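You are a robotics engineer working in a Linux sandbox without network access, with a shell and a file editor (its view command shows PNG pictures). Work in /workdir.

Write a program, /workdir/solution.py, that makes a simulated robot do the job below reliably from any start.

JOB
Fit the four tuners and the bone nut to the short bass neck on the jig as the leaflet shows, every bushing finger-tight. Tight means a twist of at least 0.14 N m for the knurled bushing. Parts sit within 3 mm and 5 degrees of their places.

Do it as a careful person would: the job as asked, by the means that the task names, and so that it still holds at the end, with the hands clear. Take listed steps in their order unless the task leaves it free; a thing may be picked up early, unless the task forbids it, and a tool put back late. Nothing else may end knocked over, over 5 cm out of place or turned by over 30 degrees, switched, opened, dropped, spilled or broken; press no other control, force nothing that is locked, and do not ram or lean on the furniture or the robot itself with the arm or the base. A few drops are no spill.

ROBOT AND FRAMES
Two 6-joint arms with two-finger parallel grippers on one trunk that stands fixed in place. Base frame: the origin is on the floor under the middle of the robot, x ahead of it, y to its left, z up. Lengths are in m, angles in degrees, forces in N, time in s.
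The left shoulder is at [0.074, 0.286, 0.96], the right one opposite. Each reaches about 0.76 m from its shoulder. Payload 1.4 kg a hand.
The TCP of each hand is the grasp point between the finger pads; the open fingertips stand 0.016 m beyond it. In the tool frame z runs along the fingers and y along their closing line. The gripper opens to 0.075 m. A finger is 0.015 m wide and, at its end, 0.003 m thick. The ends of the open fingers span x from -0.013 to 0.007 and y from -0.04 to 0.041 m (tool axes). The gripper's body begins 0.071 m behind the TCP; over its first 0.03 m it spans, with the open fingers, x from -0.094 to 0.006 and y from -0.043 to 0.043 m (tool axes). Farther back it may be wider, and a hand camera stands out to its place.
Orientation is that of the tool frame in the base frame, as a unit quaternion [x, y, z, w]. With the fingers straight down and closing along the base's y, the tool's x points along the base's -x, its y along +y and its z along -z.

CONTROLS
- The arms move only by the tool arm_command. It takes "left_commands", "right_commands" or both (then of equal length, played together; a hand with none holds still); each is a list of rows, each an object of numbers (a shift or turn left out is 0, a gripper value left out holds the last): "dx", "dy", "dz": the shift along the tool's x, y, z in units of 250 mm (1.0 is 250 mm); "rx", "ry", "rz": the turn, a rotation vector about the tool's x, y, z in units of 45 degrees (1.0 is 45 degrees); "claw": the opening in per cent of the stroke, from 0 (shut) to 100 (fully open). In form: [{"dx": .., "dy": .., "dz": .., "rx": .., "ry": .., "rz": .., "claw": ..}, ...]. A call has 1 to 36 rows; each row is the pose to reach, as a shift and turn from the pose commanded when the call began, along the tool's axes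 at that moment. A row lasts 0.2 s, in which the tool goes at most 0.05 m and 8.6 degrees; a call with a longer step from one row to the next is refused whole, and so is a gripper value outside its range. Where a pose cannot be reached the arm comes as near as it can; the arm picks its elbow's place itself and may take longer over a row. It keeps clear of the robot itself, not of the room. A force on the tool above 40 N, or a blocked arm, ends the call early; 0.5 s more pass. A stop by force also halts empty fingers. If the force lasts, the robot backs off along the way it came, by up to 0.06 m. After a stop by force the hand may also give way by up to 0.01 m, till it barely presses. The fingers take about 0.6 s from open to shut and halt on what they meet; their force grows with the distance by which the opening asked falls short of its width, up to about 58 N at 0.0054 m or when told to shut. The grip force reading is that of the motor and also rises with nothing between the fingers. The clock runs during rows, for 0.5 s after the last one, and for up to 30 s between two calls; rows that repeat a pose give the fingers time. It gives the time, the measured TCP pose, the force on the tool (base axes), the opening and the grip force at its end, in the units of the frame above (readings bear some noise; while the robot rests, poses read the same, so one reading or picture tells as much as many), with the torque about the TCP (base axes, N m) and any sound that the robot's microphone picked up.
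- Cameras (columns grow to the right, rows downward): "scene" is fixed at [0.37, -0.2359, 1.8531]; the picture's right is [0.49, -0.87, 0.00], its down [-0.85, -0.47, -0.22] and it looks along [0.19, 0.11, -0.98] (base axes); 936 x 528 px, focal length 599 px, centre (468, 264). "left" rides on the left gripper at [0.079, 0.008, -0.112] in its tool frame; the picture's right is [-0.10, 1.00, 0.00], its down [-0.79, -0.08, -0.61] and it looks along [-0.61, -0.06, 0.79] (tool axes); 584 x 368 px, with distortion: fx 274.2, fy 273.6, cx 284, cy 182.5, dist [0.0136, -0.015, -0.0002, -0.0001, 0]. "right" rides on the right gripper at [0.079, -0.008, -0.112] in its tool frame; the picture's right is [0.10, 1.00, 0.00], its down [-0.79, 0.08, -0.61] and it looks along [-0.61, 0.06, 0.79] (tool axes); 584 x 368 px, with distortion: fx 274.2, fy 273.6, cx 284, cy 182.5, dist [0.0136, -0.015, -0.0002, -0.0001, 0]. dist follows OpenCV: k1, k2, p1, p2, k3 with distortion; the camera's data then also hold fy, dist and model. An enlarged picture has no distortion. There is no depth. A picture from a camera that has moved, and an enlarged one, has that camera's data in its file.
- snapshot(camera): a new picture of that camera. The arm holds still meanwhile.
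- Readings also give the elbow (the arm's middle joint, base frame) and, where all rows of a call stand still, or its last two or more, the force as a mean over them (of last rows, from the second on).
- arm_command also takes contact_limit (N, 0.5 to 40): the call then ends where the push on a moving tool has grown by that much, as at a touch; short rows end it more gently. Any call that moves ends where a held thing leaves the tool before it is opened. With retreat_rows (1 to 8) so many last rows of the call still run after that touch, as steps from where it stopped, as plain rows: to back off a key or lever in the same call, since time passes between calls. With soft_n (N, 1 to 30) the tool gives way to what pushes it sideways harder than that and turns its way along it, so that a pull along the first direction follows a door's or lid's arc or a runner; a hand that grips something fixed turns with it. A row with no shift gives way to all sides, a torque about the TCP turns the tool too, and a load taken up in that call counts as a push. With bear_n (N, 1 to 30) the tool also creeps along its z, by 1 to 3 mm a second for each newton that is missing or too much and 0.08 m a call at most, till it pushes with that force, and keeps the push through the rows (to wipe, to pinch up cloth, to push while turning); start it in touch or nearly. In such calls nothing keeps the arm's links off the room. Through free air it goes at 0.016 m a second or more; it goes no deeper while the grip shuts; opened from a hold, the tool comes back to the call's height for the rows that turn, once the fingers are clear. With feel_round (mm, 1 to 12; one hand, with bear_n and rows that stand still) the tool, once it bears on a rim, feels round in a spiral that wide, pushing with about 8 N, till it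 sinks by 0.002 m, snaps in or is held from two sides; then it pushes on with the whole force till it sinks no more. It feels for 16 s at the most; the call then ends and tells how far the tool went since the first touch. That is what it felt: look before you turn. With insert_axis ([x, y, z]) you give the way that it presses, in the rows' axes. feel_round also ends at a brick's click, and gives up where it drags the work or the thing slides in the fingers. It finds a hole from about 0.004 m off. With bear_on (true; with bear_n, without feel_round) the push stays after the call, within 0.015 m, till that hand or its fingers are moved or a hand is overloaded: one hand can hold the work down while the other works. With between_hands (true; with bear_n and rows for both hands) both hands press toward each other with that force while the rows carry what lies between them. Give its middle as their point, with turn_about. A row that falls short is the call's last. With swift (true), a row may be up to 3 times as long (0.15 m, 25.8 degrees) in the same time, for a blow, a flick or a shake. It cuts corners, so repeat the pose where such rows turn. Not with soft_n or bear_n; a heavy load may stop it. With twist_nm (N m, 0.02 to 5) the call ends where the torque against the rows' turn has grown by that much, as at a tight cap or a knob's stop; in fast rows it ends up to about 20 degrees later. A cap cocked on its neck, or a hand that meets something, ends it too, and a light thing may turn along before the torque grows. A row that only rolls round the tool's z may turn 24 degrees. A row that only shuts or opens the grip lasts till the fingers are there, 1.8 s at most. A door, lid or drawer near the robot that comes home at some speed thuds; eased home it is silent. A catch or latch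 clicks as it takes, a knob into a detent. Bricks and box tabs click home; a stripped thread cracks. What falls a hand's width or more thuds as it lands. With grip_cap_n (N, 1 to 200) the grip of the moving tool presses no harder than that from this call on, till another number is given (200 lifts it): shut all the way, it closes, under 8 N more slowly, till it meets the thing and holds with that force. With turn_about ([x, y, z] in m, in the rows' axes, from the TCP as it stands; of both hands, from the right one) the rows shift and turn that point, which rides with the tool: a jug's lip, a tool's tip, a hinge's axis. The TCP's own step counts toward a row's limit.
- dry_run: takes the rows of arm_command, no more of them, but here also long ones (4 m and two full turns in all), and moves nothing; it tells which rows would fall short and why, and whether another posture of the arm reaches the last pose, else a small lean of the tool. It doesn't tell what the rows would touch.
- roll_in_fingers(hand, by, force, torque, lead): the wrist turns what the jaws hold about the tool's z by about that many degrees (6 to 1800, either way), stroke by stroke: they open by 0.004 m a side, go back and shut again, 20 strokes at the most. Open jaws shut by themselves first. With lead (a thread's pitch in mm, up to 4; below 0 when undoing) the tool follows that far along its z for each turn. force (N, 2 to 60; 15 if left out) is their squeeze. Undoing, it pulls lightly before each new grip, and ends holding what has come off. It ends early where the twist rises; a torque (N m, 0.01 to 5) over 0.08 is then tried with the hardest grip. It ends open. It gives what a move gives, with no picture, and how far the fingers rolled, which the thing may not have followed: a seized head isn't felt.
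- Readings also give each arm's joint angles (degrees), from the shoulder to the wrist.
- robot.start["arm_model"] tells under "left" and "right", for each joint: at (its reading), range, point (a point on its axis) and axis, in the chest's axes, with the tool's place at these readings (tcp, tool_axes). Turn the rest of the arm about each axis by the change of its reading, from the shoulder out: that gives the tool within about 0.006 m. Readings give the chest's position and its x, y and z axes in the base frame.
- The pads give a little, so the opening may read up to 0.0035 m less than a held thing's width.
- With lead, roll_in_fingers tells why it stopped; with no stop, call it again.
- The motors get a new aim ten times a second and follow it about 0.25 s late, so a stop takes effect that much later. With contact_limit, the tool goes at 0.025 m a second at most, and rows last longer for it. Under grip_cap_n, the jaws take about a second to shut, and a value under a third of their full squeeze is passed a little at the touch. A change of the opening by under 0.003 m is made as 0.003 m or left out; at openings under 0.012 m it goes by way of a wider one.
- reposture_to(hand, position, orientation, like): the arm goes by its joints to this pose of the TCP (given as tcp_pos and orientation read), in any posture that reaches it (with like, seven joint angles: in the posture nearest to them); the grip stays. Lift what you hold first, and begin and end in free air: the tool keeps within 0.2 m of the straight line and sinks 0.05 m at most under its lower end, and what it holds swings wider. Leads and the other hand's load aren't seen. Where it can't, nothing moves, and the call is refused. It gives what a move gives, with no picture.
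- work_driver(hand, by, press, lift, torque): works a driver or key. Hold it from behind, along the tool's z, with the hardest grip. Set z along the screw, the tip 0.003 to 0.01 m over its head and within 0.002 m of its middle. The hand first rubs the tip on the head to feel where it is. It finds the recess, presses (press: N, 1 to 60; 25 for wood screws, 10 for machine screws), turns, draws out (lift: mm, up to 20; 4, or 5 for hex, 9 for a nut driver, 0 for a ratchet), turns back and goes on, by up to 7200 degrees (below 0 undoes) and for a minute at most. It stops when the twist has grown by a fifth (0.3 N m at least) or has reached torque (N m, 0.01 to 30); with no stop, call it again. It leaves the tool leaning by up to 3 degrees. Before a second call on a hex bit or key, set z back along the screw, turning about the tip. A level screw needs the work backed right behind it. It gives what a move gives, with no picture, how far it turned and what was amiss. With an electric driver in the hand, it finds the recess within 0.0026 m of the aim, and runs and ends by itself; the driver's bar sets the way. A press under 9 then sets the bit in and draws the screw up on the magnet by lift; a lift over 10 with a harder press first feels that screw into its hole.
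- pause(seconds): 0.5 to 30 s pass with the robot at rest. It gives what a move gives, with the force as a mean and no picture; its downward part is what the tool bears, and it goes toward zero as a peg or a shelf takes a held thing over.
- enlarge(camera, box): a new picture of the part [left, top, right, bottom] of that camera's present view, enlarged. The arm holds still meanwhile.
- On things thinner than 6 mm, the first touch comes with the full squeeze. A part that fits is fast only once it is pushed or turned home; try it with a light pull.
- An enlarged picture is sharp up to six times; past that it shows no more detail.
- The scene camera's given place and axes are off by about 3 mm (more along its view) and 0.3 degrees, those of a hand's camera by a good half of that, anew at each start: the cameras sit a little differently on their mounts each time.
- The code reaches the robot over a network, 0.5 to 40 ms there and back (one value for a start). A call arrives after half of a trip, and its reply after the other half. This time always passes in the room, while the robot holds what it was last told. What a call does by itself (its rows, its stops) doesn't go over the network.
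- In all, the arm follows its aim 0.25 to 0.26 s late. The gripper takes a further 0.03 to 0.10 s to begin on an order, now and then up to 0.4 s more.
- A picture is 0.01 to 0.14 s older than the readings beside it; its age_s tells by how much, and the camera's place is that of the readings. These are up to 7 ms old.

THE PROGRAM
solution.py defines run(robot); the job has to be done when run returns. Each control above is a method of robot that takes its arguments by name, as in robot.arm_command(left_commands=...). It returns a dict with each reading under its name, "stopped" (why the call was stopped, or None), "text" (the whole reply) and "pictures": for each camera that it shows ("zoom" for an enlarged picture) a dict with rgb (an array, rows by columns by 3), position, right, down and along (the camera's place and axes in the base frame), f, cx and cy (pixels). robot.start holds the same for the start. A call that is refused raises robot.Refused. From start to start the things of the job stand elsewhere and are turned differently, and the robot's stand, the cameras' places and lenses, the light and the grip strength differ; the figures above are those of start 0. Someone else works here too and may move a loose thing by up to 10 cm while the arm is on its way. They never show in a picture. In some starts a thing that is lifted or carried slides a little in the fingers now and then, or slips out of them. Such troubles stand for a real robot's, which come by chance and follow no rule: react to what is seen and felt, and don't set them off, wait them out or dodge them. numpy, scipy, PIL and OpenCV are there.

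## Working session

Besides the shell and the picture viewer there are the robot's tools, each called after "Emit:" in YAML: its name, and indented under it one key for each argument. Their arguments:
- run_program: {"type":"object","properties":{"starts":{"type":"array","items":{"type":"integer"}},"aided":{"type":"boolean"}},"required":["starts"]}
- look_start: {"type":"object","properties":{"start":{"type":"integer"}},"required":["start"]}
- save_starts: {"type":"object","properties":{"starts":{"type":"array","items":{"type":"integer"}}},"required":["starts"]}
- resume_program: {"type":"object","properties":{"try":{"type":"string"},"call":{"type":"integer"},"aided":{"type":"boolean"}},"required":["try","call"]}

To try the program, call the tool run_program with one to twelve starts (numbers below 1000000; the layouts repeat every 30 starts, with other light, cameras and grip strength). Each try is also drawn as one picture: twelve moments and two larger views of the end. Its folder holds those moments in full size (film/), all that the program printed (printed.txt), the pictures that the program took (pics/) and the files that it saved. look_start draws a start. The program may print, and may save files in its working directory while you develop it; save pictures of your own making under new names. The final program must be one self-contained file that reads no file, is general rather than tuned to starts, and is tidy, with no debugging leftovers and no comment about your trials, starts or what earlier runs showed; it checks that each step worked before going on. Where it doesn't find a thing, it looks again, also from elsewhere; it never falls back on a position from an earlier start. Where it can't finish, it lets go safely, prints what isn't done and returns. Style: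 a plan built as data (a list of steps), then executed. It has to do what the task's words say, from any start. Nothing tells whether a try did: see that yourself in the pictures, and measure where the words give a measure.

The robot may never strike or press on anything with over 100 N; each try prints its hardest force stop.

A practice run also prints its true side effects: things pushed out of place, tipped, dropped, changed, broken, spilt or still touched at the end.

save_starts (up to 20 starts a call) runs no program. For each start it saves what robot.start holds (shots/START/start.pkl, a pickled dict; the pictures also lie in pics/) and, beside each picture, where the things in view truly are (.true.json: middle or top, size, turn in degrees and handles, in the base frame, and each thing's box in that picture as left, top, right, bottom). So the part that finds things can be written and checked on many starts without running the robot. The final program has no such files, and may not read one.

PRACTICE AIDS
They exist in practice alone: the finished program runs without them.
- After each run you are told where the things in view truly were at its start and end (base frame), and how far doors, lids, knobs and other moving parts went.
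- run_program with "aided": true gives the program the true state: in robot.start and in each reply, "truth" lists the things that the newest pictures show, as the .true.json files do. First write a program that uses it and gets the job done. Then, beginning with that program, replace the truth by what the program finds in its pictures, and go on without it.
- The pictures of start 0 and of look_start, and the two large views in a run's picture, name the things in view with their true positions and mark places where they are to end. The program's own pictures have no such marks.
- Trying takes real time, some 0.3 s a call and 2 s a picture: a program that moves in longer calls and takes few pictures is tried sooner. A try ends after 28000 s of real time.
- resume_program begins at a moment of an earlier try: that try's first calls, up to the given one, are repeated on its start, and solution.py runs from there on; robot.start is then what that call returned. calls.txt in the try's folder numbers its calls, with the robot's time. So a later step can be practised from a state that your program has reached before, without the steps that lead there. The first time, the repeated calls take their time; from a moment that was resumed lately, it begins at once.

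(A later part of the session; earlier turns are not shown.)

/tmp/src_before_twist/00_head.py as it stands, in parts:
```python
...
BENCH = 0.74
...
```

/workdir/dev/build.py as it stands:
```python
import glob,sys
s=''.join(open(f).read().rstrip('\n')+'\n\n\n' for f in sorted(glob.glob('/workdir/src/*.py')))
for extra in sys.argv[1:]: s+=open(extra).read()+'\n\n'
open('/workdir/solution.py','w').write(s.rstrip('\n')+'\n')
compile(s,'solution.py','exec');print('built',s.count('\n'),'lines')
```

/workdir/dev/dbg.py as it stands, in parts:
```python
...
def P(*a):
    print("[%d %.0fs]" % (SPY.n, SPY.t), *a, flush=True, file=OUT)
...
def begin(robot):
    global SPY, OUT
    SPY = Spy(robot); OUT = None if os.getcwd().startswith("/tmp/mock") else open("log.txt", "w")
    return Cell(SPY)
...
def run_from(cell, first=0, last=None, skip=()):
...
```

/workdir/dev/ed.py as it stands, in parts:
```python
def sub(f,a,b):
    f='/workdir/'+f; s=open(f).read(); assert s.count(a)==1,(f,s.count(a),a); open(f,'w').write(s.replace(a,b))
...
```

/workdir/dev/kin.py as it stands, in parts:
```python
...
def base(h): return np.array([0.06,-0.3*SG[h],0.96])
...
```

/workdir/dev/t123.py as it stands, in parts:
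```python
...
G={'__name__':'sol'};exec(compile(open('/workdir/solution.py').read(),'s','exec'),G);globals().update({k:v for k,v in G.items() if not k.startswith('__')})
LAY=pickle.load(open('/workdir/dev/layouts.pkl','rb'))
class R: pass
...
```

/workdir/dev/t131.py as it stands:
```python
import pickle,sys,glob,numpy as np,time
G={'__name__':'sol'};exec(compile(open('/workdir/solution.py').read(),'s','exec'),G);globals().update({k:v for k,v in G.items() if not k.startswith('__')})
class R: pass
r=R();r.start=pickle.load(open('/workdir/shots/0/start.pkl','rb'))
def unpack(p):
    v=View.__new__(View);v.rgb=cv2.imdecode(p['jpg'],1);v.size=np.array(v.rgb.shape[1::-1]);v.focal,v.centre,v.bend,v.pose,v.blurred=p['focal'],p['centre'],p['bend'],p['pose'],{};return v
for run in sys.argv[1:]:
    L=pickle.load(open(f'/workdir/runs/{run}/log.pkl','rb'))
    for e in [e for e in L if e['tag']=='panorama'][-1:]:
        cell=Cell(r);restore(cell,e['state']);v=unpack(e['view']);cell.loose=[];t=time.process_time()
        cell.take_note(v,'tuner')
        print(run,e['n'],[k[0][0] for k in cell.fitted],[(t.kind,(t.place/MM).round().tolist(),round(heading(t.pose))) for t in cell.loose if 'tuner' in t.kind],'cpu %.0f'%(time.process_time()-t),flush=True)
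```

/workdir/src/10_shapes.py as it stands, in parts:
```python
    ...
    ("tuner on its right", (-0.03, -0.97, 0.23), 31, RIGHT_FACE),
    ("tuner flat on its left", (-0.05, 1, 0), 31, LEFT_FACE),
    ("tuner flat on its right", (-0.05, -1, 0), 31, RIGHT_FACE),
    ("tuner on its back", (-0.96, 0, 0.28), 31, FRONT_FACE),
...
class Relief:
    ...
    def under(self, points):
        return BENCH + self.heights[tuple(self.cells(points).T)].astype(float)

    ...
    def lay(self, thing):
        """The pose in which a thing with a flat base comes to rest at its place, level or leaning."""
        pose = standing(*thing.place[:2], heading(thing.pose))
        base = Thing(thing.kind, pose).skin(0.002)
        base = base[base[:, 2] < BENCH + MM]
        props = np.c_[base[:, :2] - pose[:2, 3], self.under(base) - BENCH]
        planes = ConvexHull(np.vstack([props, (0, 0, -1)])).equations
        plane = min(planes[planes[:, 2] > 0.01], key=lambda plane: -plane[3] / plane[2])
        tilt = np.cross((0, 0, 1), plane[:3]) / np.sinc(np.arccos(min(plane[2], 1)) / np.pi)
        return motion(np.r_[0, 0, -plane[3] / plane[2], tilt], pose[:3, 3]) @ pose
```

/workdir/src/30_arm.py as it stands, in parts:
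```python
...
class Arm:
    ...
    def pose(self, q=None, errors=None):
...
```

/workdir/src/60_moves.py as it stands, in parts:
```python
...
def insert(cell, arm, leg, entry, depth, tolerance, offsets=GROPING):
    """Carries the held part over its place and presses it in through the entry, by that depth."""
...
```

```bash
cd /workdir; cat > /tmp/p.py <<'E'
import sys; sys.path.insert(0,'/workdir/dev')
from ed import *
sub('src/10_shapes.py','''        props = np.c_[base[:, :2] - pose[:2, 3], self.under(base) - BENCH]
''','''        middle = np.r_[base[:, :2].mean(0), BENCH]
        props = np.c_[base[:, :2] - middle[:2], self.under(base) - BENCH]
''')
sub('src/10_shapes.py','tilt], pose[:3, 3]) @ pose','tilt], middle) @ pose')
sub('src/10_shapes.py','(-0.05, 1, 0), 31','(-0.02, 1, 0), 31')
sub('src/10_shapes.py','(-0.05, -1, 0), 31','(-0.02, -1, 0), 31')
E
python /tmp/p.py; python dev/build.py dev/dbg.py; python dev/t130.py; grep -h RESULT runs/046_start18*/log.txt | cut -c1-250; (python dev/t131.py 049_start24{0,1,6} 046_start18{0,1,2,7} > /tmp/a.txt &  python dev/t131.py 049_start252 046_start18{3,4,5,6,8,9} > /tmp/b.txt; wait); cat /tmp/a.txt /tmp/b.txt
```

```text
built 2314 lines
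743 tuner on its left True 1 [577.4 220.2 762. ] -122 slant 0 score 0.74 q 0.56 n 159
743 tuner on its left True 5 [570.7 244.8 762. ] 131 slant 0 score 0.43 q 0.33 n 139
743 tuner on its right True 1 [577.4 220.2 762. ] -122 slant 0 score 0.74 q 0.60 n 160
743 tuner on its right True 5 [572.7 242.5 762. ] 131 slant 0 score 0.43 q 0.38 n 138
743 tuner flat on its left True 0 [574.3 218.1 762. ] -125 slant 0 score 0.72 q 0.61 n 153
743 tuner flat on its left True 3 [598.1 221.1 762. ] -24 slant 0 score 0.43 q 0.41 n 160
743 tuner flat on its left True 4 [603.5 210.9 762. ] -50 slant 0 score 0.42 q 0.41 n 162
743 tuner flat on its left True 5 [572.3 246.5 762. ] 120 slant 0 score 0.42 q 0.33 n 158
743 tuner flat on its right True 1 [574.2 218.1 762. ] -126 slant 0 score 0.72 q 0.71 n 155
743 tuner flat on its right True 3 [570.4 244.3 762. ] 132 slant 0 score 0.43 q 0.40 n 159
743 tuner flat on its right True 4 [555.  241.1 762. ] 158 slant 0 score 0.43 q 0.33 n 161
743 tuner flat on its right True 5 [599.4 222.5 762. ] -23 slant 0 score 0.42 q 0.41 n 157
743 tuner on its back True 1 [578.2 220.2 762. ] -127 slant 0 score 0.81 q 0.54 n 145
743 tuner on its back True 4 [576.4 243.  762. ] 120 slant 0 score 0.44 q 0.36 n 120
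743 tuner on its back True 5 [593.  222.9 762. ] -9 slant 0 score 0.44 q 0.33 n 122
[46 65s] RESULT nut lacking 0 [(array([ 552.3, -505.5,  740. ]), 27, 0)]
[94 168s] RESULT tuner lacking 0 [(array([490.3, 134.3, 740. ]), -88, 0), (array([419.8, -94.3, 740. ]), -99, 0), (array([468.5,  18. , 740. ]), -157, 0), (array([546.9, 185.5, 740. ]), -17, 0)]
[121 232s] RESULT tuner lacking 0 [(array([490.3, 134.3, 740. ]), -88, 0), (array([419.8, -94.3, 740. ]), -99, 0), (array([468.5,  18. , 740. ]), -157, 0), (array([586. , 187.9, 740. ]), 50, 0)]
[46 69s] RESULT setback no arm can take the nut on its side where it has to go
[56 69s] RESULT setback no arm can take the nut on its side where it has to go
[66 69s] RESULT setback no arm can take the nut on its side where it has to go
[139 243s] RESULT tuner lacking 0 [(array([446.1, 216.6, 740. ]), 180, 0), (array([411.9, 317.8, 740. ]), 21, 0), (array([436.9, 532.7, 740. ]), -94, 0), (array([417. , 418.4, 740. ]), -143, 0)]
[187 359s] RESULT tuner lacking 0 [(array([446.1, 216.6, 740. ]), 180, 0), (array([411.9, 317.8, 740. ]), 21, 0), (array([463.9, 449.8, 740. ]), -144, 0), (array([436.9, 532.7, 740. ]), -94, 0)]
[70 120s] RESULT nut lacking 0 [(array([487.9,  54.3, 740. ]), 121, 0)]
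[97 167s] RESULT setback no arm can take the tuner on its right where it has to go
[107 167s] RESULT setback no arm can take the tuner on its right where it has to go
[117 167s] RESULT setback no arm can take the tuner on its right where it has to go
[143 274s] RESULT setback no arm can take the tuner on its right where it has to go
[153 274s] RESULT setback no arm can take the tuner on its right where it has to go
[163 274s] RESULT setback no arm can take the tuner on its right where it has to go
[80 134s] RESULT setback no arm can take the nut on its side where it has to go
[90 134s] RESULT setback no arm can take the nut on its side where it has to go
[100 134s] RESULT setback no arm can take the nut on its side where it has to go
[224 424s] RESULT tuner lacking 0 [(array([356.7, 231.5, 740. ]), 0, 0), (array([356.1, 419.2, 740. ]), -8, 0), (array([333.6, 350.1, 740. ]), 9, 0), (array([494.6, 501.7, 740. ]), 35, 0)]
[276 540s] RESULT tuner lacking 0 [(array([356.7, 231.5, 740. ]), 0, 0), (array([333.6, 350.1, 740. ]), 9, 0), (array([356.1, 419.2, 740. ]), -8, 0), (array([512.3, 469. , 740. ]), -58, 0)]
[81 129s] RESULT nut lacking 0 [(array([502.5, 211.6, 740. ]), 12, 0)]
[117 208s] RESULT setback the fingers missed the tuner on its right
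[141 266s] RESULT setback the fingers missed the tuner on its right
[220 385s] RESULT setback the hand does not get to the tuner on its right
[335 567s] RESULT setback the hand does not get to the tuner on its right
[360 619s] RESULT setback the fingers missed the tuner on its right
[394 689s] RESULT setback the left arm was stopped: stopped in row 8 (left hand): the held thing left the tool; the commanded pose is now the measured one
[88 166s] RESULT nut lacking 0 [(array([372.4,  -4.5, 740. ]), 93, 0)]
[105 202s] RESULT tuner lacking 0 [(array([396.5, 392.1, 740. ]), -39, 0), (array([549.9, 478.3, 740. ]), 65, 0), (array([411.1, 308.1, 740. ]), -103, 0), (array([372.7, 186.4, 740. ]), -93, 0)]
[161 366s] RESULT tuner lacking 0 [(array([396.5, 392.2, 740. ]), -39, 0), (array([411.1, 308.1, 740. ]), -103, 0), (array([372.7, 186.4, 740. ]), -93, 0), (array([620.6, 414.1, 758. ]), 75, 0)]
[56 127s] RESULT setback the nut on its side is not where it was
[99 202s] RESULT setback the hand does not get to the nut on its side
[181 342s] RESULT nut lacking 0 [(array([ 449.3, -252.8,  740. ]), 37, 0)]
[224 414s] RESULT tuner lacking 0 [(array([493.5, 226.4, 740. ]), 161, 0), (array([471.3, 311.3, 740. ]), 100, 0), (array([492.4, 156.1, 740. ]), 176, 0), (array([556.6, 443.2, 740. ]), 20, 0)]
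[248 468s] RESULT tuner lacking 0 [(array([493.5, 226.4, 740. ]), 161, 0), (array([471.3, 311.3, 740. ]), 100, 0), (array([492.4, 156.1, 740. ]), 176, 0), (array([665.9, 370.9, 758. ]), 14, 0)]
[81 138s] RESULT nut lacking 0 [(array([352. , 441.7, 740. ]), 19, 0)]
[106 176s] RESULT tuner lacking 0 [(array([368.3, 190.3, 740. ]), -8, 0), (array([357.8, 376. , 740. ]), 21, 0), (array([442.6, 494.9, 740. ]), -141, 0), (array([368.8, 257.6, 740. ]), 51, 0)]
[132 237s] RESULT tuner lacking 0 [(array([368.4, 190.4, 740. ]), -8, 0), (array([508.3, 489.3, 740. ]), 167, 0), (array([357.8, 376.1, 740. ]), 21, 0), (array([368.8, 257.4, 740. ]), -112, 0)]
[134 242s] RESULT nut lacking 0 [(array([476.6, 280.8, 740. ]), 0, 0)]
[160 279s] RESULT setback no arm can take the tuner on its right where it has to go
[170 279s] RESULT setback no arm can take the tuner on its right where it has to go
[180 279s] RESULT setback no arm can take the tuner on its right where it has to go
[207 390s] RESULT setback no arm can take the tuner on its right where it has to go
[217 390s] RESULT setback no arm can take the tuner on its right where it has to go
[227 390s] RESULT setback no arm can take the tuner on its right where it has to go
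[69 125s] RESULT nut lacking 0 [(array([636.8,  23.7, 740. ]), 171, 0)]
[111 216s] RESULT tuner lacking 0 [(array([471. , 156.9, 740. ]), 14, 0), (array([507.7, 352.7, 740. ]), -154, 0), (array([471.7,  61.2, 740. ]), -15, 0), (array([583.5, 234.8, 762. ]), 83, 0)]
[136 278s] RESULT tuner lacking 0 [(array([471. , 156.9, 740. ]), 14, 0), (array([638.5, 237.3, 740. ]), 89, 0), (array([507.7, 352.7, 740. ]), -154, 0), (array([471.7,  61.2, 740. ]), -15, 0)]
049_start240 284 ['j', 't', 't'] [('tuner', [426.0, -99.0, 740.0], -99), ('tuner', [447.0, 19.0, 740.0], 1)] cpu 31
049_start241 37 ['j'] [('tuner', [394.0, 312.0, 740.0], 22), ('tuner', [428.0, 211.0, 740.0], -180), ('tuner', [419.0, 447.0, 740.0], -19), ('tuner', [417.0, 527.0, 740.0], -93)] cpu 33
049_start246 80 ['j', 't'] [('tuner', [493.0, 153.0, 740.0], 176), ('tuner', [471.0, 308.0, 740.0], 101), ('tuner', [543.0, 187.0, 740.0], 164)] cpu 32
046_start180 121 ['j'] [('tuner', [490.0, 134.0, 740.0], -88), ('tuner', [420.0, -94.0, 740.0], -99), ('tuner', [468.0, 18.0, 740.0], -157), ('tuner', [586.0, 188.0, 740.0], 50)] cpu 28
046_start181 156 ['j'] [('tuner', [446.0, 217.0, 740.0], 180), ('tuner', [412.0, 318.0, 740.0], 21), ('tuner', [464.0, 450.0, 740.0], -144), ('tuner', [437.0, 533.0, 740.0], -94)] cpu 31
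046_start182 163 ['j'] [('tuner on its right', [527.0, 436.0, 740.0], -107), ('tuner', [414.0, 213.0, 740.0], 121), ('tuner', [388.0, 318.0, 740.0], -6), ('tuner', [590.0, 372.0, 740.0], 9)] cpu 28
046_start187 132 ['j'] [('tuner', [368.0, 190.0, 740.0], -8), ('tuner', [508.0, 489.0, 740.0], 167), ('tuner', [358.0, 376.0, 740.0], 21), ('tuner', [369.0, 257.0, 740.0], -112)] cpu 39
049_start252 829 ['j', 't', 't'] [('tuner', [494.0, 250.0, 740.0], -99), ('tuner', [426.0, 353.0, 740.0], -78)] cpu 31
046_start183 251 ['j'] [('tuner', [357.0, 232.0, 740.0], 0), ('tuner', [334.0, 350.0, 740.0], 9), ('tuner', [356.0, 419.0, 740.0], -8), ('tuner', [512.0, 469.0, 740.0], -58)] cpu 33
046_start184 375 ['j'] [('tuner flat on its right', [493.0, 516.0, 740.0], 98), ('tuner', [403.0, 275.0, 740.0], -78), ('tuner', [411.0, 532.0, 740.0], 30), ('tuner', [515.0, 424.0, 740.0], 10)] cpu 29
046_start185 136 ['j'] [('tuner', [397.0, 392.0, 740.0], -39), ('tuner', [411.0, 308.0, 740.0], -103), ('tuner', [373.0, 186.0, 740.0], -93), ('tuner', [621.0, 414.0, 758.0], 75)] cpu 48
046_start186 248 ['j'] [('tuner', [494.0, 226.0, 740.0], 161), ('tuner', [471.0, 311.0, 740.0], 100), ('tuner', [492.0, 156.0, 740.0], 176), ('tuner', [666.0, 371.0, 758.0], 14)] cpu 33
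046_start188 227 ['j'] [('tuner flat on its right', [681.0, 484.0, 740.0], 10), ('tuner', [438.0, 224.0, 740.0], -52), ('tuner', [520.0, 237.0, 740.0], -86), ('tuner', [438.0, 467.0, 740.0], -139)] cpu 29
046_start189 136 ['j'] [('tuner', [471.0, 157.0, 740.0], 14), ('tuner', [639.0, 237.0, 740.0], 89), ('tuner', [508.0, 353.0, 740.0], -154), ('tuner', [472.0, 61.0, 740.0], -15)] cpu 29
```

```bash
cd /workdir; grep -n "lag" dev/mock.py; cat > /tmp/e21.py <<'E'
_an = align_neck
def run(robot):
    global heel_lag
    cell = begin(robot)
    real = heel_lag; lags = iter([0.004, 0.0, -0.007, -0.007, 0.007, 0.0])
    def fake(cell, neck, goal):
        v = next(lags); P("LAG", v); return v
    heel_lag = fake
    run_from(cell, skip=(tighten,))
E
python dev/build.py dev/dbg.py /tmp/e21.py; timeout 500 python dev/mock.py 9 2>&1 | grep -E "LAG|PRINT|LEFT|Error|Trace|mock|STEP the|File" | cut -c1-200
```

```text
44:G['_lag' if '_lag' in G else 'heel_lag']=lambda *a:0.004
built 2325 lines
[75 145s] STEP the neck over the posts
[92 186s] STEP the neck in line
[92 186s] LAG 0.004
[102 201s] LAG 0.0
[241 499s] STEP the nut in its slot
[278 577s] STEP the neck still in line
[278 577s] LAG -0.007
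[296 599s] LAG -0.007
[301 610s] LAG 0.007
[311 627s] LAG 0.0
[316 638s] LEFT []
mock 9 sim 638 s, cpu 74 s
```

```bash
cd /workdir; python dev/build.py; python dev/unused.py; python -m py_compile solution.py && echo ok; grep -n -E "truth|pickle|open\(|start [0-9]|trial|run [0-9]|TODO|debug" solution.py; cp solution.py /tmp/solution_round1.py; cp -r src /tmp/src_round1; tail -65 solution.py | head -30
```

```text
built 2136 lines
once: []
attr never read set()
long []
ok
483:        """How well changes of colour (edges by trials by 3) match what is expected, 0 to 1."""
    leave_fitted(cell, leg, index, 0.02)


# ---------------------------------------------------------------- the plan

Step = collections.namedtuple("Step", "name action index fits")
POSTS = range(4)
PLAN = ([Step(f"tuner {i + 1} in its pocket", fit_tuner, i, "tuner") for i in POSTS]
        + [Step("the neck over the posts", fit_neck, 0, "neck"),
           Step("the neck in line", functools.partial(align_neck, limit=0.003), 0, None)]
        + [Step(f"washer {i + 1} on its post", fit_washer, i, "washer") for i in POSTS]
        + [step for i in POSTS for step in (Step(f"bushing {i + 1} on its post", fit_bushing, i, "bushing"),
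                                            Step(f"bushing {i + 1} tight", tighten, i, None))]
        + [Step("the nut in its slot", fit_nut, 0, "nut"), Step("the neck still in line", align_neck, 0, None)])
TRIES = 8


def stand_down(cell, arm):
    """Frees a hand after a setback: what it still holds goes back where it came from."""
    if arm.aim is not None and arm.holding():
        set_down(cell, arm, arm.taken_from)
    elif arm.aim is not None and np.abs(arm.q - FOLDED).max() > 5:
        let_go(arm, min(arm.width / MM + 12, STROKE / MM))
        withdraw(arm)
    if arm.aim is not None:
        arm.find_aim()
    cell.park(arm)


def take_stock(cell, step):
```

```bash
cd /workdir; sed -i 's/(edges by trials by 3)/(edges by places by 3)/' src/20_vision.py; python dev/build.py; python dev/unused.py; cp solution.py /tmp/solution_round1.py; rm -rf /tmp/src_round1; cp -r src /tmp/src_round1; md5sum solution.py
```

```text
built 2136 lines
once: []
attr never read set()
long []
4c7ab6d1d7f04e8d75297001446c956d  solution.py
```

Emit:
run_program:
  starts: [20,21,22,23,24,25,26,27,28,29]

```text
start 20: the program ran to its end; ended at 2670 s after 1231 calls; force stops 1, the hardest at 40 N; side effects: none; picture: runs/050_start20/film.png
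truly, at the start (base frame, m): short bass neck middle [0.6, 0.044, 0.755], turned -89.0 degrees; bone nut middle [0.532, -0.386, 0.745], turned -22.0 degrees; bass tuner middle [0.501, 0.336, 0.766], turned -41.0 degrees; washer middle [0.506, -0.025, 0.756], turned -91.0 degrees; bass tuner middle [0.491, 0.443, 0.766], turned 37.0 degrees; washer middle [0.505, -0.073, 0.756], turned -91.0 degrees; bass tuner middle [0.464, 0.232, 0.766], turned -127.0 degrees; washer middle [0.505, -0.121, 0.756], turned -91.0 degrees; bass tuner middle [0.464, 0.128, 0.766], turned -166.0 degrees; washer middle [0.504, -0.169, 0.756], turned -91.0 degrees; knurled bushing middle [0.507, -0.309, 0.744], turned -45.0 degrees; knurled bushing middle [0.472, -0.395, 0.744], turned -159.0 degrees; knurled bushing middle [0.566, -0.323, 0.744], turned -99.0 degrees; knurled bushing middle [0.449, -0.124, 0.744], turned -2.0 degrees; washer rest middle [0.505, -0.125, 0.747], turned -91.0 degrees; valve middle [0.568, -0.545, 0.793], turned -90.0 degrees
truly, at the end (base frame, m): short bass neck middle [0.692, 0.051, 0.779], turned -90.0 degrees; bone nut middle [0.696, 0.135, 0.793], turned 90.0 degrees; bass tuner middle [0.73, 0.314, 0.784], turned -91.0 degrees; washer middle [0.71, 0.315, 0.787], turned 77.0 degrees; bass tuner middle [0.73, 0.27, 0.784], turned -90.0 degrees; washer middle [0.711, 0.27, 0.787], turned 28.0 degrees; bass tuner middle [0.73, 0.179, 0.784], turned -92.0 degrees; washer middle [0.71, 0.225, 0.787], turned 13.0 degrees; bass tuner middle [0.73, 0.224, 0.784], turned -92.0 degrees; washer middle [0.71, 0.18, 0.787], turned 89.0 degrees; knurled bushing middle [0.71, 0.225, 0.792], turned -71.0 degrees; knurled bushing middle [0.71, 0.18, 0.792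], turned -62.0 degrees; knurled bushing middle [0.71, 0.27, 0.792], turned -137.0 degrees; knurled bushing middle [0.71, 0.315, 0.792], turned -24.0 degrees
bushing 3 tight: the left camera does not show what it should
bushing 4 on its post: the left arm was stopped: stopped in row 3 (left hand): the force on the tool passed its limit at 40 N (the readings are from after the stop); the commanded pose is now the measured one
the nut in its slot: the nut does not sit in its place
The job is done.

start 21: the program ran to its end; ended at 1969 s after 759 calls; force stops 0; side effects: none; picture: runs/050_start21/film.png
truly, at the start (base frame, m): short bass neck middle [0.506, 0.125, 0.755], turned -90.0 degrees; bone nut middle [0.333, 0.091, 0.745], turned -78.0 degrees; bass tuner middle [0.34, 0.428, 0.766], turned 132.0 degrees; washer middle [0.403, 0.078, 0.756], turned -85.0 degrees; bass tuner middle [0.394, 0.265, 0.766], turned -93.0 degrees; washer middle [0.407, 0.031, 0.756], turned -85.0 degrees; bass tuner middle [0.449, 0.471, 0.766], turned 23.0 degrees; washer middle [0.412, -0.017, 0.756], turned -85.0 degrees; bass tuner middle [0.362, 0.2, 0.766], turned -101.0 degrees; washer middle [0.416, -0.065, 0.756], turned -85.0 degrees; knurled bushing middle [0.554, -0.239, 0.744], turned 92.0 degrees; knurled bushing middle [0.468, -0.276, 0.744], turned 81.0 degrees; knurled bushing middle [0.409, -0.269, 0.744], turned -161.0 degrees; knurled bushing middle [0.326, -0.139, 0.744], turned 117.0 degrees; washer rest middle [0.412, -0.021, 0.747], turned -85.0 degrees
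truly, at the end (base frame, m): short bass neck middle [0.593, 0.101, 0.779], turned -90.0 degrees; bone nut middle [0.597, 0.185, 0.793], turned -90.0 degrees; bass tuner middle [0.63, 0.229, 0.784], turned -92.0 degrees; washer middle [0.61, 0.365, 0.787], turned 33.0 degrees; bass tuner middle [0.63, 0.319, 0.784], turned -92.0 degrees; washer middle [0.611, 0.32, 0.787], turned 63.0 degrees; bass tuner middle [0.63, 0.364, 0.784], turned -92.0 degrees; washer middle [0.61, 0.275, 0.787], turned 22.0 degrees; bass tuner middle [0.63, 0.274, 0.784], turned -92.0 degrees; washer middle [0.61, 0.23, 0.787], turned 4.0 degrees; knurled bushing middle [0.61, 0.32, 0.792], turned 73.0 degrees; knurled bushing middle [0.61, 0.275, 0.792], turned 43.0 degrees; knurled bushing middle [0.61, 0.23, 0.792], turned 167.0 degrees; knurled bushing middle [0.61, 0.365, 0.792], turned 89.0 degrees
The job is done.

start 22: the program ran to its end; ended at 879 s after 437 calls; force stops 0; side effects: none; picture: runs/050_start22/film.png
truly, at the start (base frame, m): short bass neck middle [0.556, 0.138, 0.754], turned 90.0 degrees; bone nut middle [0.492, -0.191, 0.745], turned -92.0 degrees; bass tuner middle [0.432, 0.414, 0.766], turned 97.0 degrees; washer middle [0.449, 0.117, 0.756], turned -89.0 degrees; bass tuner middle [0.471, 0.527, 0.766], turned -92.0 degrees; washer middle [0.45, 0.069, 0.756], turned -89.0 degrees; bass tuner middle [0.426, 0.339, 0.766], turned -152.0 degrees; washer middle [0.45, 0.021, 0.756], turned -89.0 degrees; bass tuner middle [0.425, 0.226, 0.766], turned -160.0 degrees; washer middle [0.451, -0.027, 0.756], turned -89.0 degrees; knurled bushing middle [0.464, -0.252, 0.744], turned -52.0 degrees; knurled bushing middle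 [0.573, -0.223, 0.744], turned 27.0 degrees; knurled bushing middle [0.371, 0.119, 0.744], turned -4.0 degrees; knurled bushing middle [0.397, -0.202, 0.744], turned 69.0 degrees; valve middle [0.518, -0.445, 0.793], turned -90.0 degrees; valve holder middle [0.518, -0.445, 0.751], turned -90.0 degrees
truly, at the end (base frame, m): short bass neck middle [0.556, 0.138, 0.754], turned 90.0 degrees; bone nut middle [0.492, -0.191, 0.745], turned -92.0 degrees; bass tuner middle [0.68, 0.415, 0.784], turned -89.0 degrees; washer middle [0.449, 0.117, 0.756], turned -89.0 degrees; bass tuner middle [0.68, 0.28, 0.784], turned -90.0 degrees; washer middle [0.45, 0.069, 0.756], turned -89.0 degrees; bass tuner middle [0.68, 0.37, 0.784], turned -90.0 degrees; washer middle [0.45, 0.021, 0.756], turned -89.0 degrees; bass tuner middle [0.68, 0.325, 0.784], turned -90.0 degrees; washer middle [0.451, -0.027, 0.756], turned -89.0 degrees; knurled bushing middle [0.464, -0.252, 0.744], turned -52.0 degrees; knurled bushing middle [0.573, -0.223, 0.744], turned 27.0 degrees; knurled bushing middle [0.371, 0.119, 0.744], turned -4.0 degrees; knurled bushing middle [0.397, -0.202, 0.744], turned 69.0 degrees
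the neck over the posts: no loose neck is to be seen
the neck over the posts: no loose neck is to be seen
the neck over the posts: no loose neck is to be seen
the neck over the posts: no loose neck is to be seen
the neck over the posts: no loose neck is to be seen
the neck over the posts: no loose neck is to be seen
the neck over the posts: no loose neck is to be seen
the neck over the posts: no loose neck is to be seen
Not done: the neck over the posts; the neck in line; washer 1 on its post; washer 2 on its post; washer 3 on its post; washer 4 on its post; bushing 1 on its post; bushing 1 tight; bushing 2 on its post; bushing 2 tight; bushing 3 on its post; bushing 3 tight; bushing 4 on its post; bushing 4 tight; the nut in its slot; the neck still in line

start 23: the program ran to its end; ended at 2202 s after 844 calls; force stops 0; side effects: none; picture: runs/050_start23/film.png
truly, at the start (base frame, m): short bass neck middle [0.554, 0.024, 0.755], turned -90.0 degrees; bone nut middle [0.384, -0.182, 0.745], turned -40.0 degrees; bass tuner middle [0.456, 0.357, 0.766], turned 13.0 degrees; washer middle [0.436, -0.049, 0.756], turned -89.0 degrees; bass tuner middle [0.549, 0.358, 0.766], turned -95.0 degrees; washer middle [0.437, -0.097, 0.756], turned -89.0 degrees; bass tuner middle [0.444, 0.275, 0.766], turned -71.0 degrees; washer middle [0.438, -0.145, 0.756], turned -89.0 degrees; bass tuner middle [0.463, 0.128, 0.766], turned -143.0 degrees; washer middle [0.439, -0.193, 0.756], turned -89.0 degrees; knurled bushing middle [0.405, 0.018, 0.744], turned -172.0 degrees; knurled bushing middle [0.361, -0.405, 0.744], turned -50.0 degrees; knurled bushing middle [0.479, -0.311, 0.744], turned -50.0 degrees; knurled bushing middle [0.427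, -0.315, 0.744], turned -110.0 degrees; washer rest middle [0.438, -0.149, 0.747], turned -89.0 degrees
truly, at the end (base frame, m): short bass neck middle [0.644, 0.051, 0.779], turned -90.0 degrees; bone nut middle [0.648, 0.135, 0.793], turned 90.0 degrees; bass tuner middle [0.68, 0.269, 0.784], turned -92.0 degrees; washer middle [0.66, 0.315, 0.787], turned -103.0 degrees; bass tuner middle [0.68, 0.314, 0.784], turned -90.0 degrees; washer middle [0.66, 0.27, 0.787], turned -41.0 degrees; bass tuner middle [0.68, 0.179, 0.784], turned -92.0 degrees; washer middle [0.659, 0.225, 0.787], turned 153.0 degrees; bass tuner middle [0.68, 0.224, 0.784], turned -92.0 degrees; washer middle [0.66, 0.18, 0.787], turned 61.0 degrees; knurled bushing middle [0.66, 0.315, 0.792], turned -104.0 degrees; knurled bushing middle [0.66, 0.18, 0.792], turned 53.0 degrees; knurled bushing middle [0.66, 0.27, 0.792], turned 51.0 degrees; knurled bushing middle [0.66, 0.225, 0.792], turned -15.0 degrees
bushing 1 on its post: the bushing is not where it was
The job is done.

start 24: the program ran to its end; ended at 2846 s after 1328 calls; force stops 0; side effects: none; picture: runs/050_start24/film.png
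truly, at the start (base frame, m): short bass neck middle [0.58, 0.047, 0.755], turned -93.0 degrees; bone nut middle [0.408, -0.055, 0.745], turned 0.0 degrees; bass tuner middle [0.481, 0.379, 0.766], turned -88.0 degrees; washer middle [0.483, -0.01, 0.756], turned -90.0 degrees; bass tuner middle [0.442, 0.3, 0.766], turned -119.0 degrees; washer middle [0.483, -0.058, 0.756], turned -90.0 degrees; bass tuner middle [0.464, 0.19, 0.766], turned 101.0 degrees; washer middle [0.483, -0.106, 0.756], turned -90.0 degrees; bass tuner middle [0.486, 0.11, 0.766], turned -21.0 degrees; washer middle [0.483, -0.154, 0.756], turned -90.0 degrees; knurled bushing middle [0.542, -0.454, 0.744], turned 11.0 degrees; knurled bushing middle [0.507, -0.29, 0.744], turned -72.0 degrees; knurled bushing middle [0.428, -0.156, 0.744], turned 166.0 degrees; knurled bushing middle [0.48, -0.403, 0.744], turned -75.0 degrees; washer rest middle [0.483, -0.11, 0.747], turned -90.0 degrees
truly, at the end (base frame, m): short bass neck middle [0.694, 0.001, 0.779], turned -90.0 degrees; bone nut middle [0.408, -0.055, 0.745], turned 0.0 degrees; bass tuner middle [0.73, 0.129, 0.784], turned -92.0 degrees; bass tuner middle [0.73, 0.174, 0.784], turned -90.0 degrees; washer middle [0.71, 0.22, 0.787], turned 127.0 degrees; bass tuner middle [0.73, 0.264, 0.784], turned -91.0 degrees; washer middle [0.711, 0.174, 0.787], turned -179.0 degrees; bass tuner middle [0.73, 0.22, 0.784], turned -91.0 degrees; washer middle [0.711, 0.13, 0.787], turned -11.0 degrees; knurled bushing middle [0.71, 0.13, 0.792], turned -7.0 degrees; knurled bushing middle [0.71, 0.22, 0.792], turned -99.0 degrees; knurled bushing middle [0.71, 0.265, 0.792], turned 159.0 degrees; knurled bushing middle [0.71,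 0.175, 0.792], turned -104.0 degrees
bushing 1 on its post: the bushing is not where it was
the nut in its slot: no arm can take the nut where it has to go
the nut in its slot: no arm can take the nut where it has to go
the nut in its slot: no arm can take the nut where it has to go
the nut in its slot: no arm can take the nut where it has to go
the nut in its slot: no arm can take the nut where it has to go
the nut in its slot: no arm can take the nut where it has to go
the nut in its slot: no arm can take the nut where it has to go
the nut in its slot: no arm can take the nut where it has to go
Not done: the nut in its slot; the neck still in line

start 25: the program ran to its end; ended at 2318 s after 1112 calls; force stops 0; side effects: none; picture: runs/050_start25/film.png
truly, at the start (base frame, m): short bass neck middle [0.593, 0.092, 0.755], turned -92.0 degrees; bone nut middle [0.443, -0.207, 0.745], turned -3.0 degrees; bass tuner middle [0.466, 0.368, 0.766], turned -120.0 degrees; washer middle [0.5, 0.05, 0.756], turned -92.0 degrees; bass tuner middle [0.467, 0.249, 0.766], turned -161.0 degrees; washer middle [0.498, 0.002, 0.756], turned -92.0 degrees; bass tuner middle [0.497, 0.452, 0.766], turned 33.0 degrees; washer middle [0.496, -0.046, 0.756], turned -92.0 degrees; bass tuner middle [0.484, 0.166, 0.766], turned -111.0 degrees; washer middle [0.494, -0.094, 0.756], turned -92.0 degrees; knurled bushing middle [0.433, -0.114, 0.744], turned -173.0 degrees; knurled bushing middle [0.492, -0.414, 0.744], turned -72.0 degrees; knurled bushing middle [0.588, -0.327, 0.744], turned -106.0 degrees; knurled bushing middle [0.568, -0.271, 0.744], turned 121.0 degrees; valve middle [0.568, -0.545, 0.793], turned -90.0 degrees; valve holder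 middle [0.568, -0.545, 0.751], turned -90.0 degrees
truly, at the end (base frame, m): short bass neck middle [0.693, 0.051, 0.779], turned -90.0 degrees; bone nut middle [0.697, 0.135, 0.793], turned 89.0 degrees; bass tuner middle [0.73, 0.179, 0.784], turned -92.0 degrees; bass tuner middle [0.73, 0.27, 0.784], turned -91.0 degrees; washer middle [0.71, 0.27, 0.787], turned -48.0 degrees; bass tuner middle [0.73, 0.314, 0.784], turned -91.0 degrees; washer middle [0.71, 0.225, 0.787], turned -87.0 degrees; bass tuner middle [0.73, 0.224, 0.784], turned -92.0 degrees; washer middle [0.71, 0.18, 0.787], turned -38.0 degrees; knurled bushing middle [0.71, 0.315, 0.792], turned 165.0 degrees; knurled bushing middle [0.71, 0.18, 0.792], turned -96.0 degrees; knurled bushing middle [0.71, 0.225, 0.792], turned -141.0 degrees; knurled bushing middle [0.71, 0.27, 0.792], turned -42.0 degrees
tuner 3 in its pocket: something keeps the tuner from its place
the nut in its slot: the nut does not sit in its place
The job is done.

start 26: the program ran to its end; ended at 1825 s after 746 calls; force stops 0; side effects: none; picture: runs/050_start26/film.png
truly, at the start (base frame, m): short bass neck middle [0.549, 0.166, 0.755], turned -90.0 degrees; bone nut middle [0.386, 0.063, 0.745], turned 46.0 degrees; bass tuner middle [0.429, 0.399, 0.766], turned 28.0 degrees; washer middle [0.45, 0.13, 0.756], turned -90.0 degrees; bass tuner middle [0.447, 0.491, 0.766], turned 118.0 degrees; washer middle [0.45, 0.082, 0.756], turned -90.0 degrees; bass tuner middle [0.419, 0.3, 0.766], turned 92.0 degrees; washer middle [0.45, 0.034, 0.756], turned -90.0 degrees; bass tuner middle [0.416, 0.219, 0.766], turned -67.0 degrees; washer middle [0.45, -0.014, 0.756],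 turned -90.0 degrees; knurled bushing middle [0.513, -0.195, 0.744], turned -30.0 degrees; knurled bushing middle [0.416, -0.127, 0.744], turned 96.0 degrees; knurled bushing middle [0.46, -0.224, 0.744], turned -39.0 degrees; knurled bushing middle [0.364, -0.062, 0.744], turned 123.0 degrees; washer rest middle [0.45, 0.03, 0.747], turned -90.0 degrees; valve middle [0.518, -0.445, 0.793], turned -90.0 degrees
truly, at the end (base frame, m): short bass neck middle [0.644, 0.151, 0.779], turned -90.0 degrees; bone nut middle [0.65, 0.234, 0.793], turned 90.0 degrees; bass tuner middle [0.68, 0.369, 0.784], turned -92.0 degrees; washer middle [0.66, 0.414, 0.787], turned -68.0 degrees; bass tuner middle [0.68, 0.415, 0.784], turned -91.0 degrees; washer middle [0.66, 0.37, 0.787], turned -9.0 degrees; bass tuner middle [0.68, 0.324, 0.784], turned -92.0 degrees; washer middle [0.66, 0.325, 0.787], turned -49.0 degrees; bass tuner middle [0.68, 0.279, 0.784], turned -92.0 degrees; washer middle [0.66, 0.28, 0.787], turned -46.0 degrees; knurled bushing middle [0.66, 0.325, 0.792], turned -56.0 degrees; knurled bushing middle [0.66, 0.37, 0.792], turned 82.0 degrees; knurled bushing middle [0.66, 0.28, 0.792], turned -54.0 degrees; knurled bushing middle [0.66, 0.415, 0.792], turned 102.0 degrees
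The job is done.

start 27: the program ran to its end; ended at 2311 s after 853 calls; force stops 0; side effects: none; picture: runs/050_start27/film.png
truly, at the start (base frame, m): short bass neck middle [0.544, 0.033, 0.755], turned -89.0 degrees; bone nut middle [0.437, -0.417, 0.745], turned 150.0 degrees; bass tuner middle [0.452, 0.397, 0.766], turned -150.0 degrees; washer middle [0.416, 0.027, 0.756], turned -86.0 degrees; bass tuner middle [0.435, 0.321, 0.766], turned 93.0 degrees; washer middle [0.42, -0.021, 0.756], turned -86.0 degrees; bass tuner middle [0.435, 0.218, 0.766], turned -86.0 degrees; washer middle [0.423, -0.069, 0.756], turned -86.0 degrees; bass tuner middle [0.451, 0.141, 0.766], turned 67.0 degrees; washer middle [0.427, -0.116, 0.756], turned -86.0 degrees; knurled bushing middle [0.445, -0.284, 0.744], turned -10.0 degrees; knurled bushing middle [0.434, -0.227, 0.744], turned -85.0 degrees; knurled bushing middle [0.53, -0.348, 0.744], turned 117.0 degrees; knurled bushing middle [0.497, -0.465, 0.744], turned 50.0 degrees; washer rest middle [0.423, -0.073, 0.747], turned -86.0 degrees
truly, at the end (base frame, m): short bass neck middle [0.642, 0.051, 0.779], turned -90.0 degrees; bone nut middle [0.646, 0.135, 0.793], turned -90.0 degrees; bass tuner middle [0.68, 0.179, 0.784], turned -92.0 degrees; washer middle [0.66, 0.315, 0.787], turned 17.0 degrees; bass tuner middle [0.68, 0.314, 0.784], turned -92.0 degrees; washer middle [0.66, 0.27, 0.787], turned 61.0 degrees; bass tuner middle [0.68, 0.224, 0.784], turned -92.0 degrees; washer middle [0.66, 0.225, 0.787], turned 98.0 degrees; bass tuner middle [0.68, 0.27, 0.784], turned -91.0 degrees; washer middle [0.66, 0.18, 0.787], turned 1.0 degrees; knurled bushing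 middle [0.66, 0.27, 0.792], turned -34.0 degrees; knurled bushing middle [0.66, 0.315, 0.792], turned -78.0 degrees; knurled bushing middle [0.66, 0.225, 0.792], turned 92.0 degrees; knurled bushing middle [0.66, 0.18, 0.792], turned 48.0 degrees
The job is done.

start 28: the program ran to its end; ended at 2250 s after 961 calls; force stops 0; side effects: none; picture: runs/050_start28/film.png
truly, at the start (base frame, m): short bass neck middle [0.594, 0.278, 0.755], turned -90.0 degrees; bone nut middle [0.51, -0.079, 0.745], turned -2.0 degrees; bass tuner middle [0.495, 0.495, 0.766], turned -91.0 degrees; washer middle [0.479, 0.236, 0.756], turned -84.0 degrees; bass tuner middle [0.486, 0.569, 0.766], turned -117.0 degrees; washer middle [0.484, 0.188, 0.756], turned -84.0 degrees; bass tuner middle [0.492, 0.394, 0.766], turned -37.0 degrees; washer middle [0.489, 0.14, 0.756], turned -84.0 degrees; bass tuner middle [0.486, 0.311, 0.766], turned -63.0 degrees; washer middle [0.494, 0.093, 0.756], turned -84.0 degrees; knurled bushing middle [0.534, -0.167, 0.744], turned 37.0 degrees; knurled bushing middle [0.412, 0.083, 0.744], turned 117.0 degrees; knurled bushing middle [0.593, -0.13, 0.744], turned 152.0 degrees; knurled bushing middle [0.428, -0.076, 0.744], turned -147.0 degrees; valve middle [0.568, -0.395, 0.793], turned -90.0 degrees; washer rest middle [0.489, 0.136, 0.747], turned -84.0 degrees
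truly, at the end (base frame, m): short bass neck middle [0.693, 0.202, 0.779], turned -90.0 degrees; bone nut middle [0.697, 0.285, 0.793], turned 90.0 degrees; bass tuner middle [0.73, 0.465, 0.784], turned -91.0 degrees; washer middle [0.71, 0.465, 0.787], turned -38.0 degrees; bass tuner middle [0.73, 0.329, 0.784], turned -92.0 degrees; washer middle [0.71, 0.42, 0.787], turned -21.0 degrees; bass tuner middle [0.73, 0.419, 0.784], turned -92.0 degrees; washer middle [0.71, 0.375, 0.787], turned -34.0 degrees; bass tuner middle [0.73, 0.374, 0.784], turned -92.0 degrees; washer middle [0.709, 0.33, 0.787], turned -66.0 degrees; knurled bushing middle [0.71, 0.33, 0.792], turned 46.0 degrees; knurled bushing middle [0.71, 0.465, 0.792], turned 87.0 degrees; knurled bushing middle [0.71, 0.42, 0.792], turned 157.0 degrees; knurled bushing middle [0.71, 0.375, 0.792], turned -170.0 degrees
the nut in its slot: the nut does not sit in its place
the nut in its slot: the nut does not sit in its place
The job is done.

start 29: the program ran to its end; ended at 1804 s after 705 calls; force stops 0; side effects: none; picture: runs/050_start29/film.png
truly, at the start (base frame, m): short bass neck middle [0.54, 0.267, 0.754], turned -93.0 degrees; bone nut middle [0.384, -0.01, 0.745], turned 62.0 degrees; bass tuner middle [0.413, 0.427, 0.766], turned 94.0 degrees; washer middle [0.44, 0.143, 0.756], turned -87.0 degrees; bass tuner middle [0.435, 0.36, 0.766], turned -109.0 degrees; washer middle [0.443, 0.095, 0.756], turned -87.0 degrees; bass tuner middle [0.431, 0.486, 0.766], turned -109.0 degrees; washer middle [0.445, 0.047, 0.756], turned -87.0 degrees; bass tuner middle [0.423, 0.237, 0.766], turned 143.0 degrees; washer middle [0.447, -0.001, 0.756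], turned -87.0 degrees; knurled bushing middle [0.508, -0.056, 0.744], turned -13.0 degrees; knurled bushing middle [0.549, -0.135, 0.744], turned -34.0 degrees; knurled bushing middle [0.567, -0.277, 0.744], turned -166.0 degrees; knurled bushing middle [0.468, -0.21, 0.744], turned -166.0 degrees; valve middle [0.518, -0.445, 0.793], turned -90.0 degrees; valve holder middle [0.518, -0.445, 0.751], turned -90.0 degrees
truly, at the end (base frame, m): short bass neck middle [0.644, 0.151, 0.779], turned -90.0 degrees; bone nut middle [0.647, 0.234, 0.793], turned 90.0 degrees; bass tuner middle [0.68, 0.415, 0.784], turned -91.0 degrees; washer middle [0.66, 0.414, 0.787], turned -98.0 degrees; bass tuner middle [0.68, 0.37, 0.784], turned -92.0 degrees; washer middle [0.66, 0.37, 0.787], turned -38.0 degrees; bass tuner middle [0.68, 0.279, 0.784], turned -92.0 degrees; washer middle [0.66, 0.324, 0.787], turned -65.0 degrees; bass tuner middle [0.68, 0.324, 0.784], turned -92.0 degrees; washer middle [0.66, 0.279, 0.787], turned 101.0 degrees; knurled bushing middle [0.66, 0.415, 0.792], turned -19.0 degrees; knurled bushing middle [0.66, 0.37, 0.792], turned -55.0 degrees; knurled bushing middle [0.66, 0.28, 0.792], turned 164.0 degrees; knurled bushing middle [0.66, 0.325, 0.792], turned -175.0 degrees
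The job is done.
```

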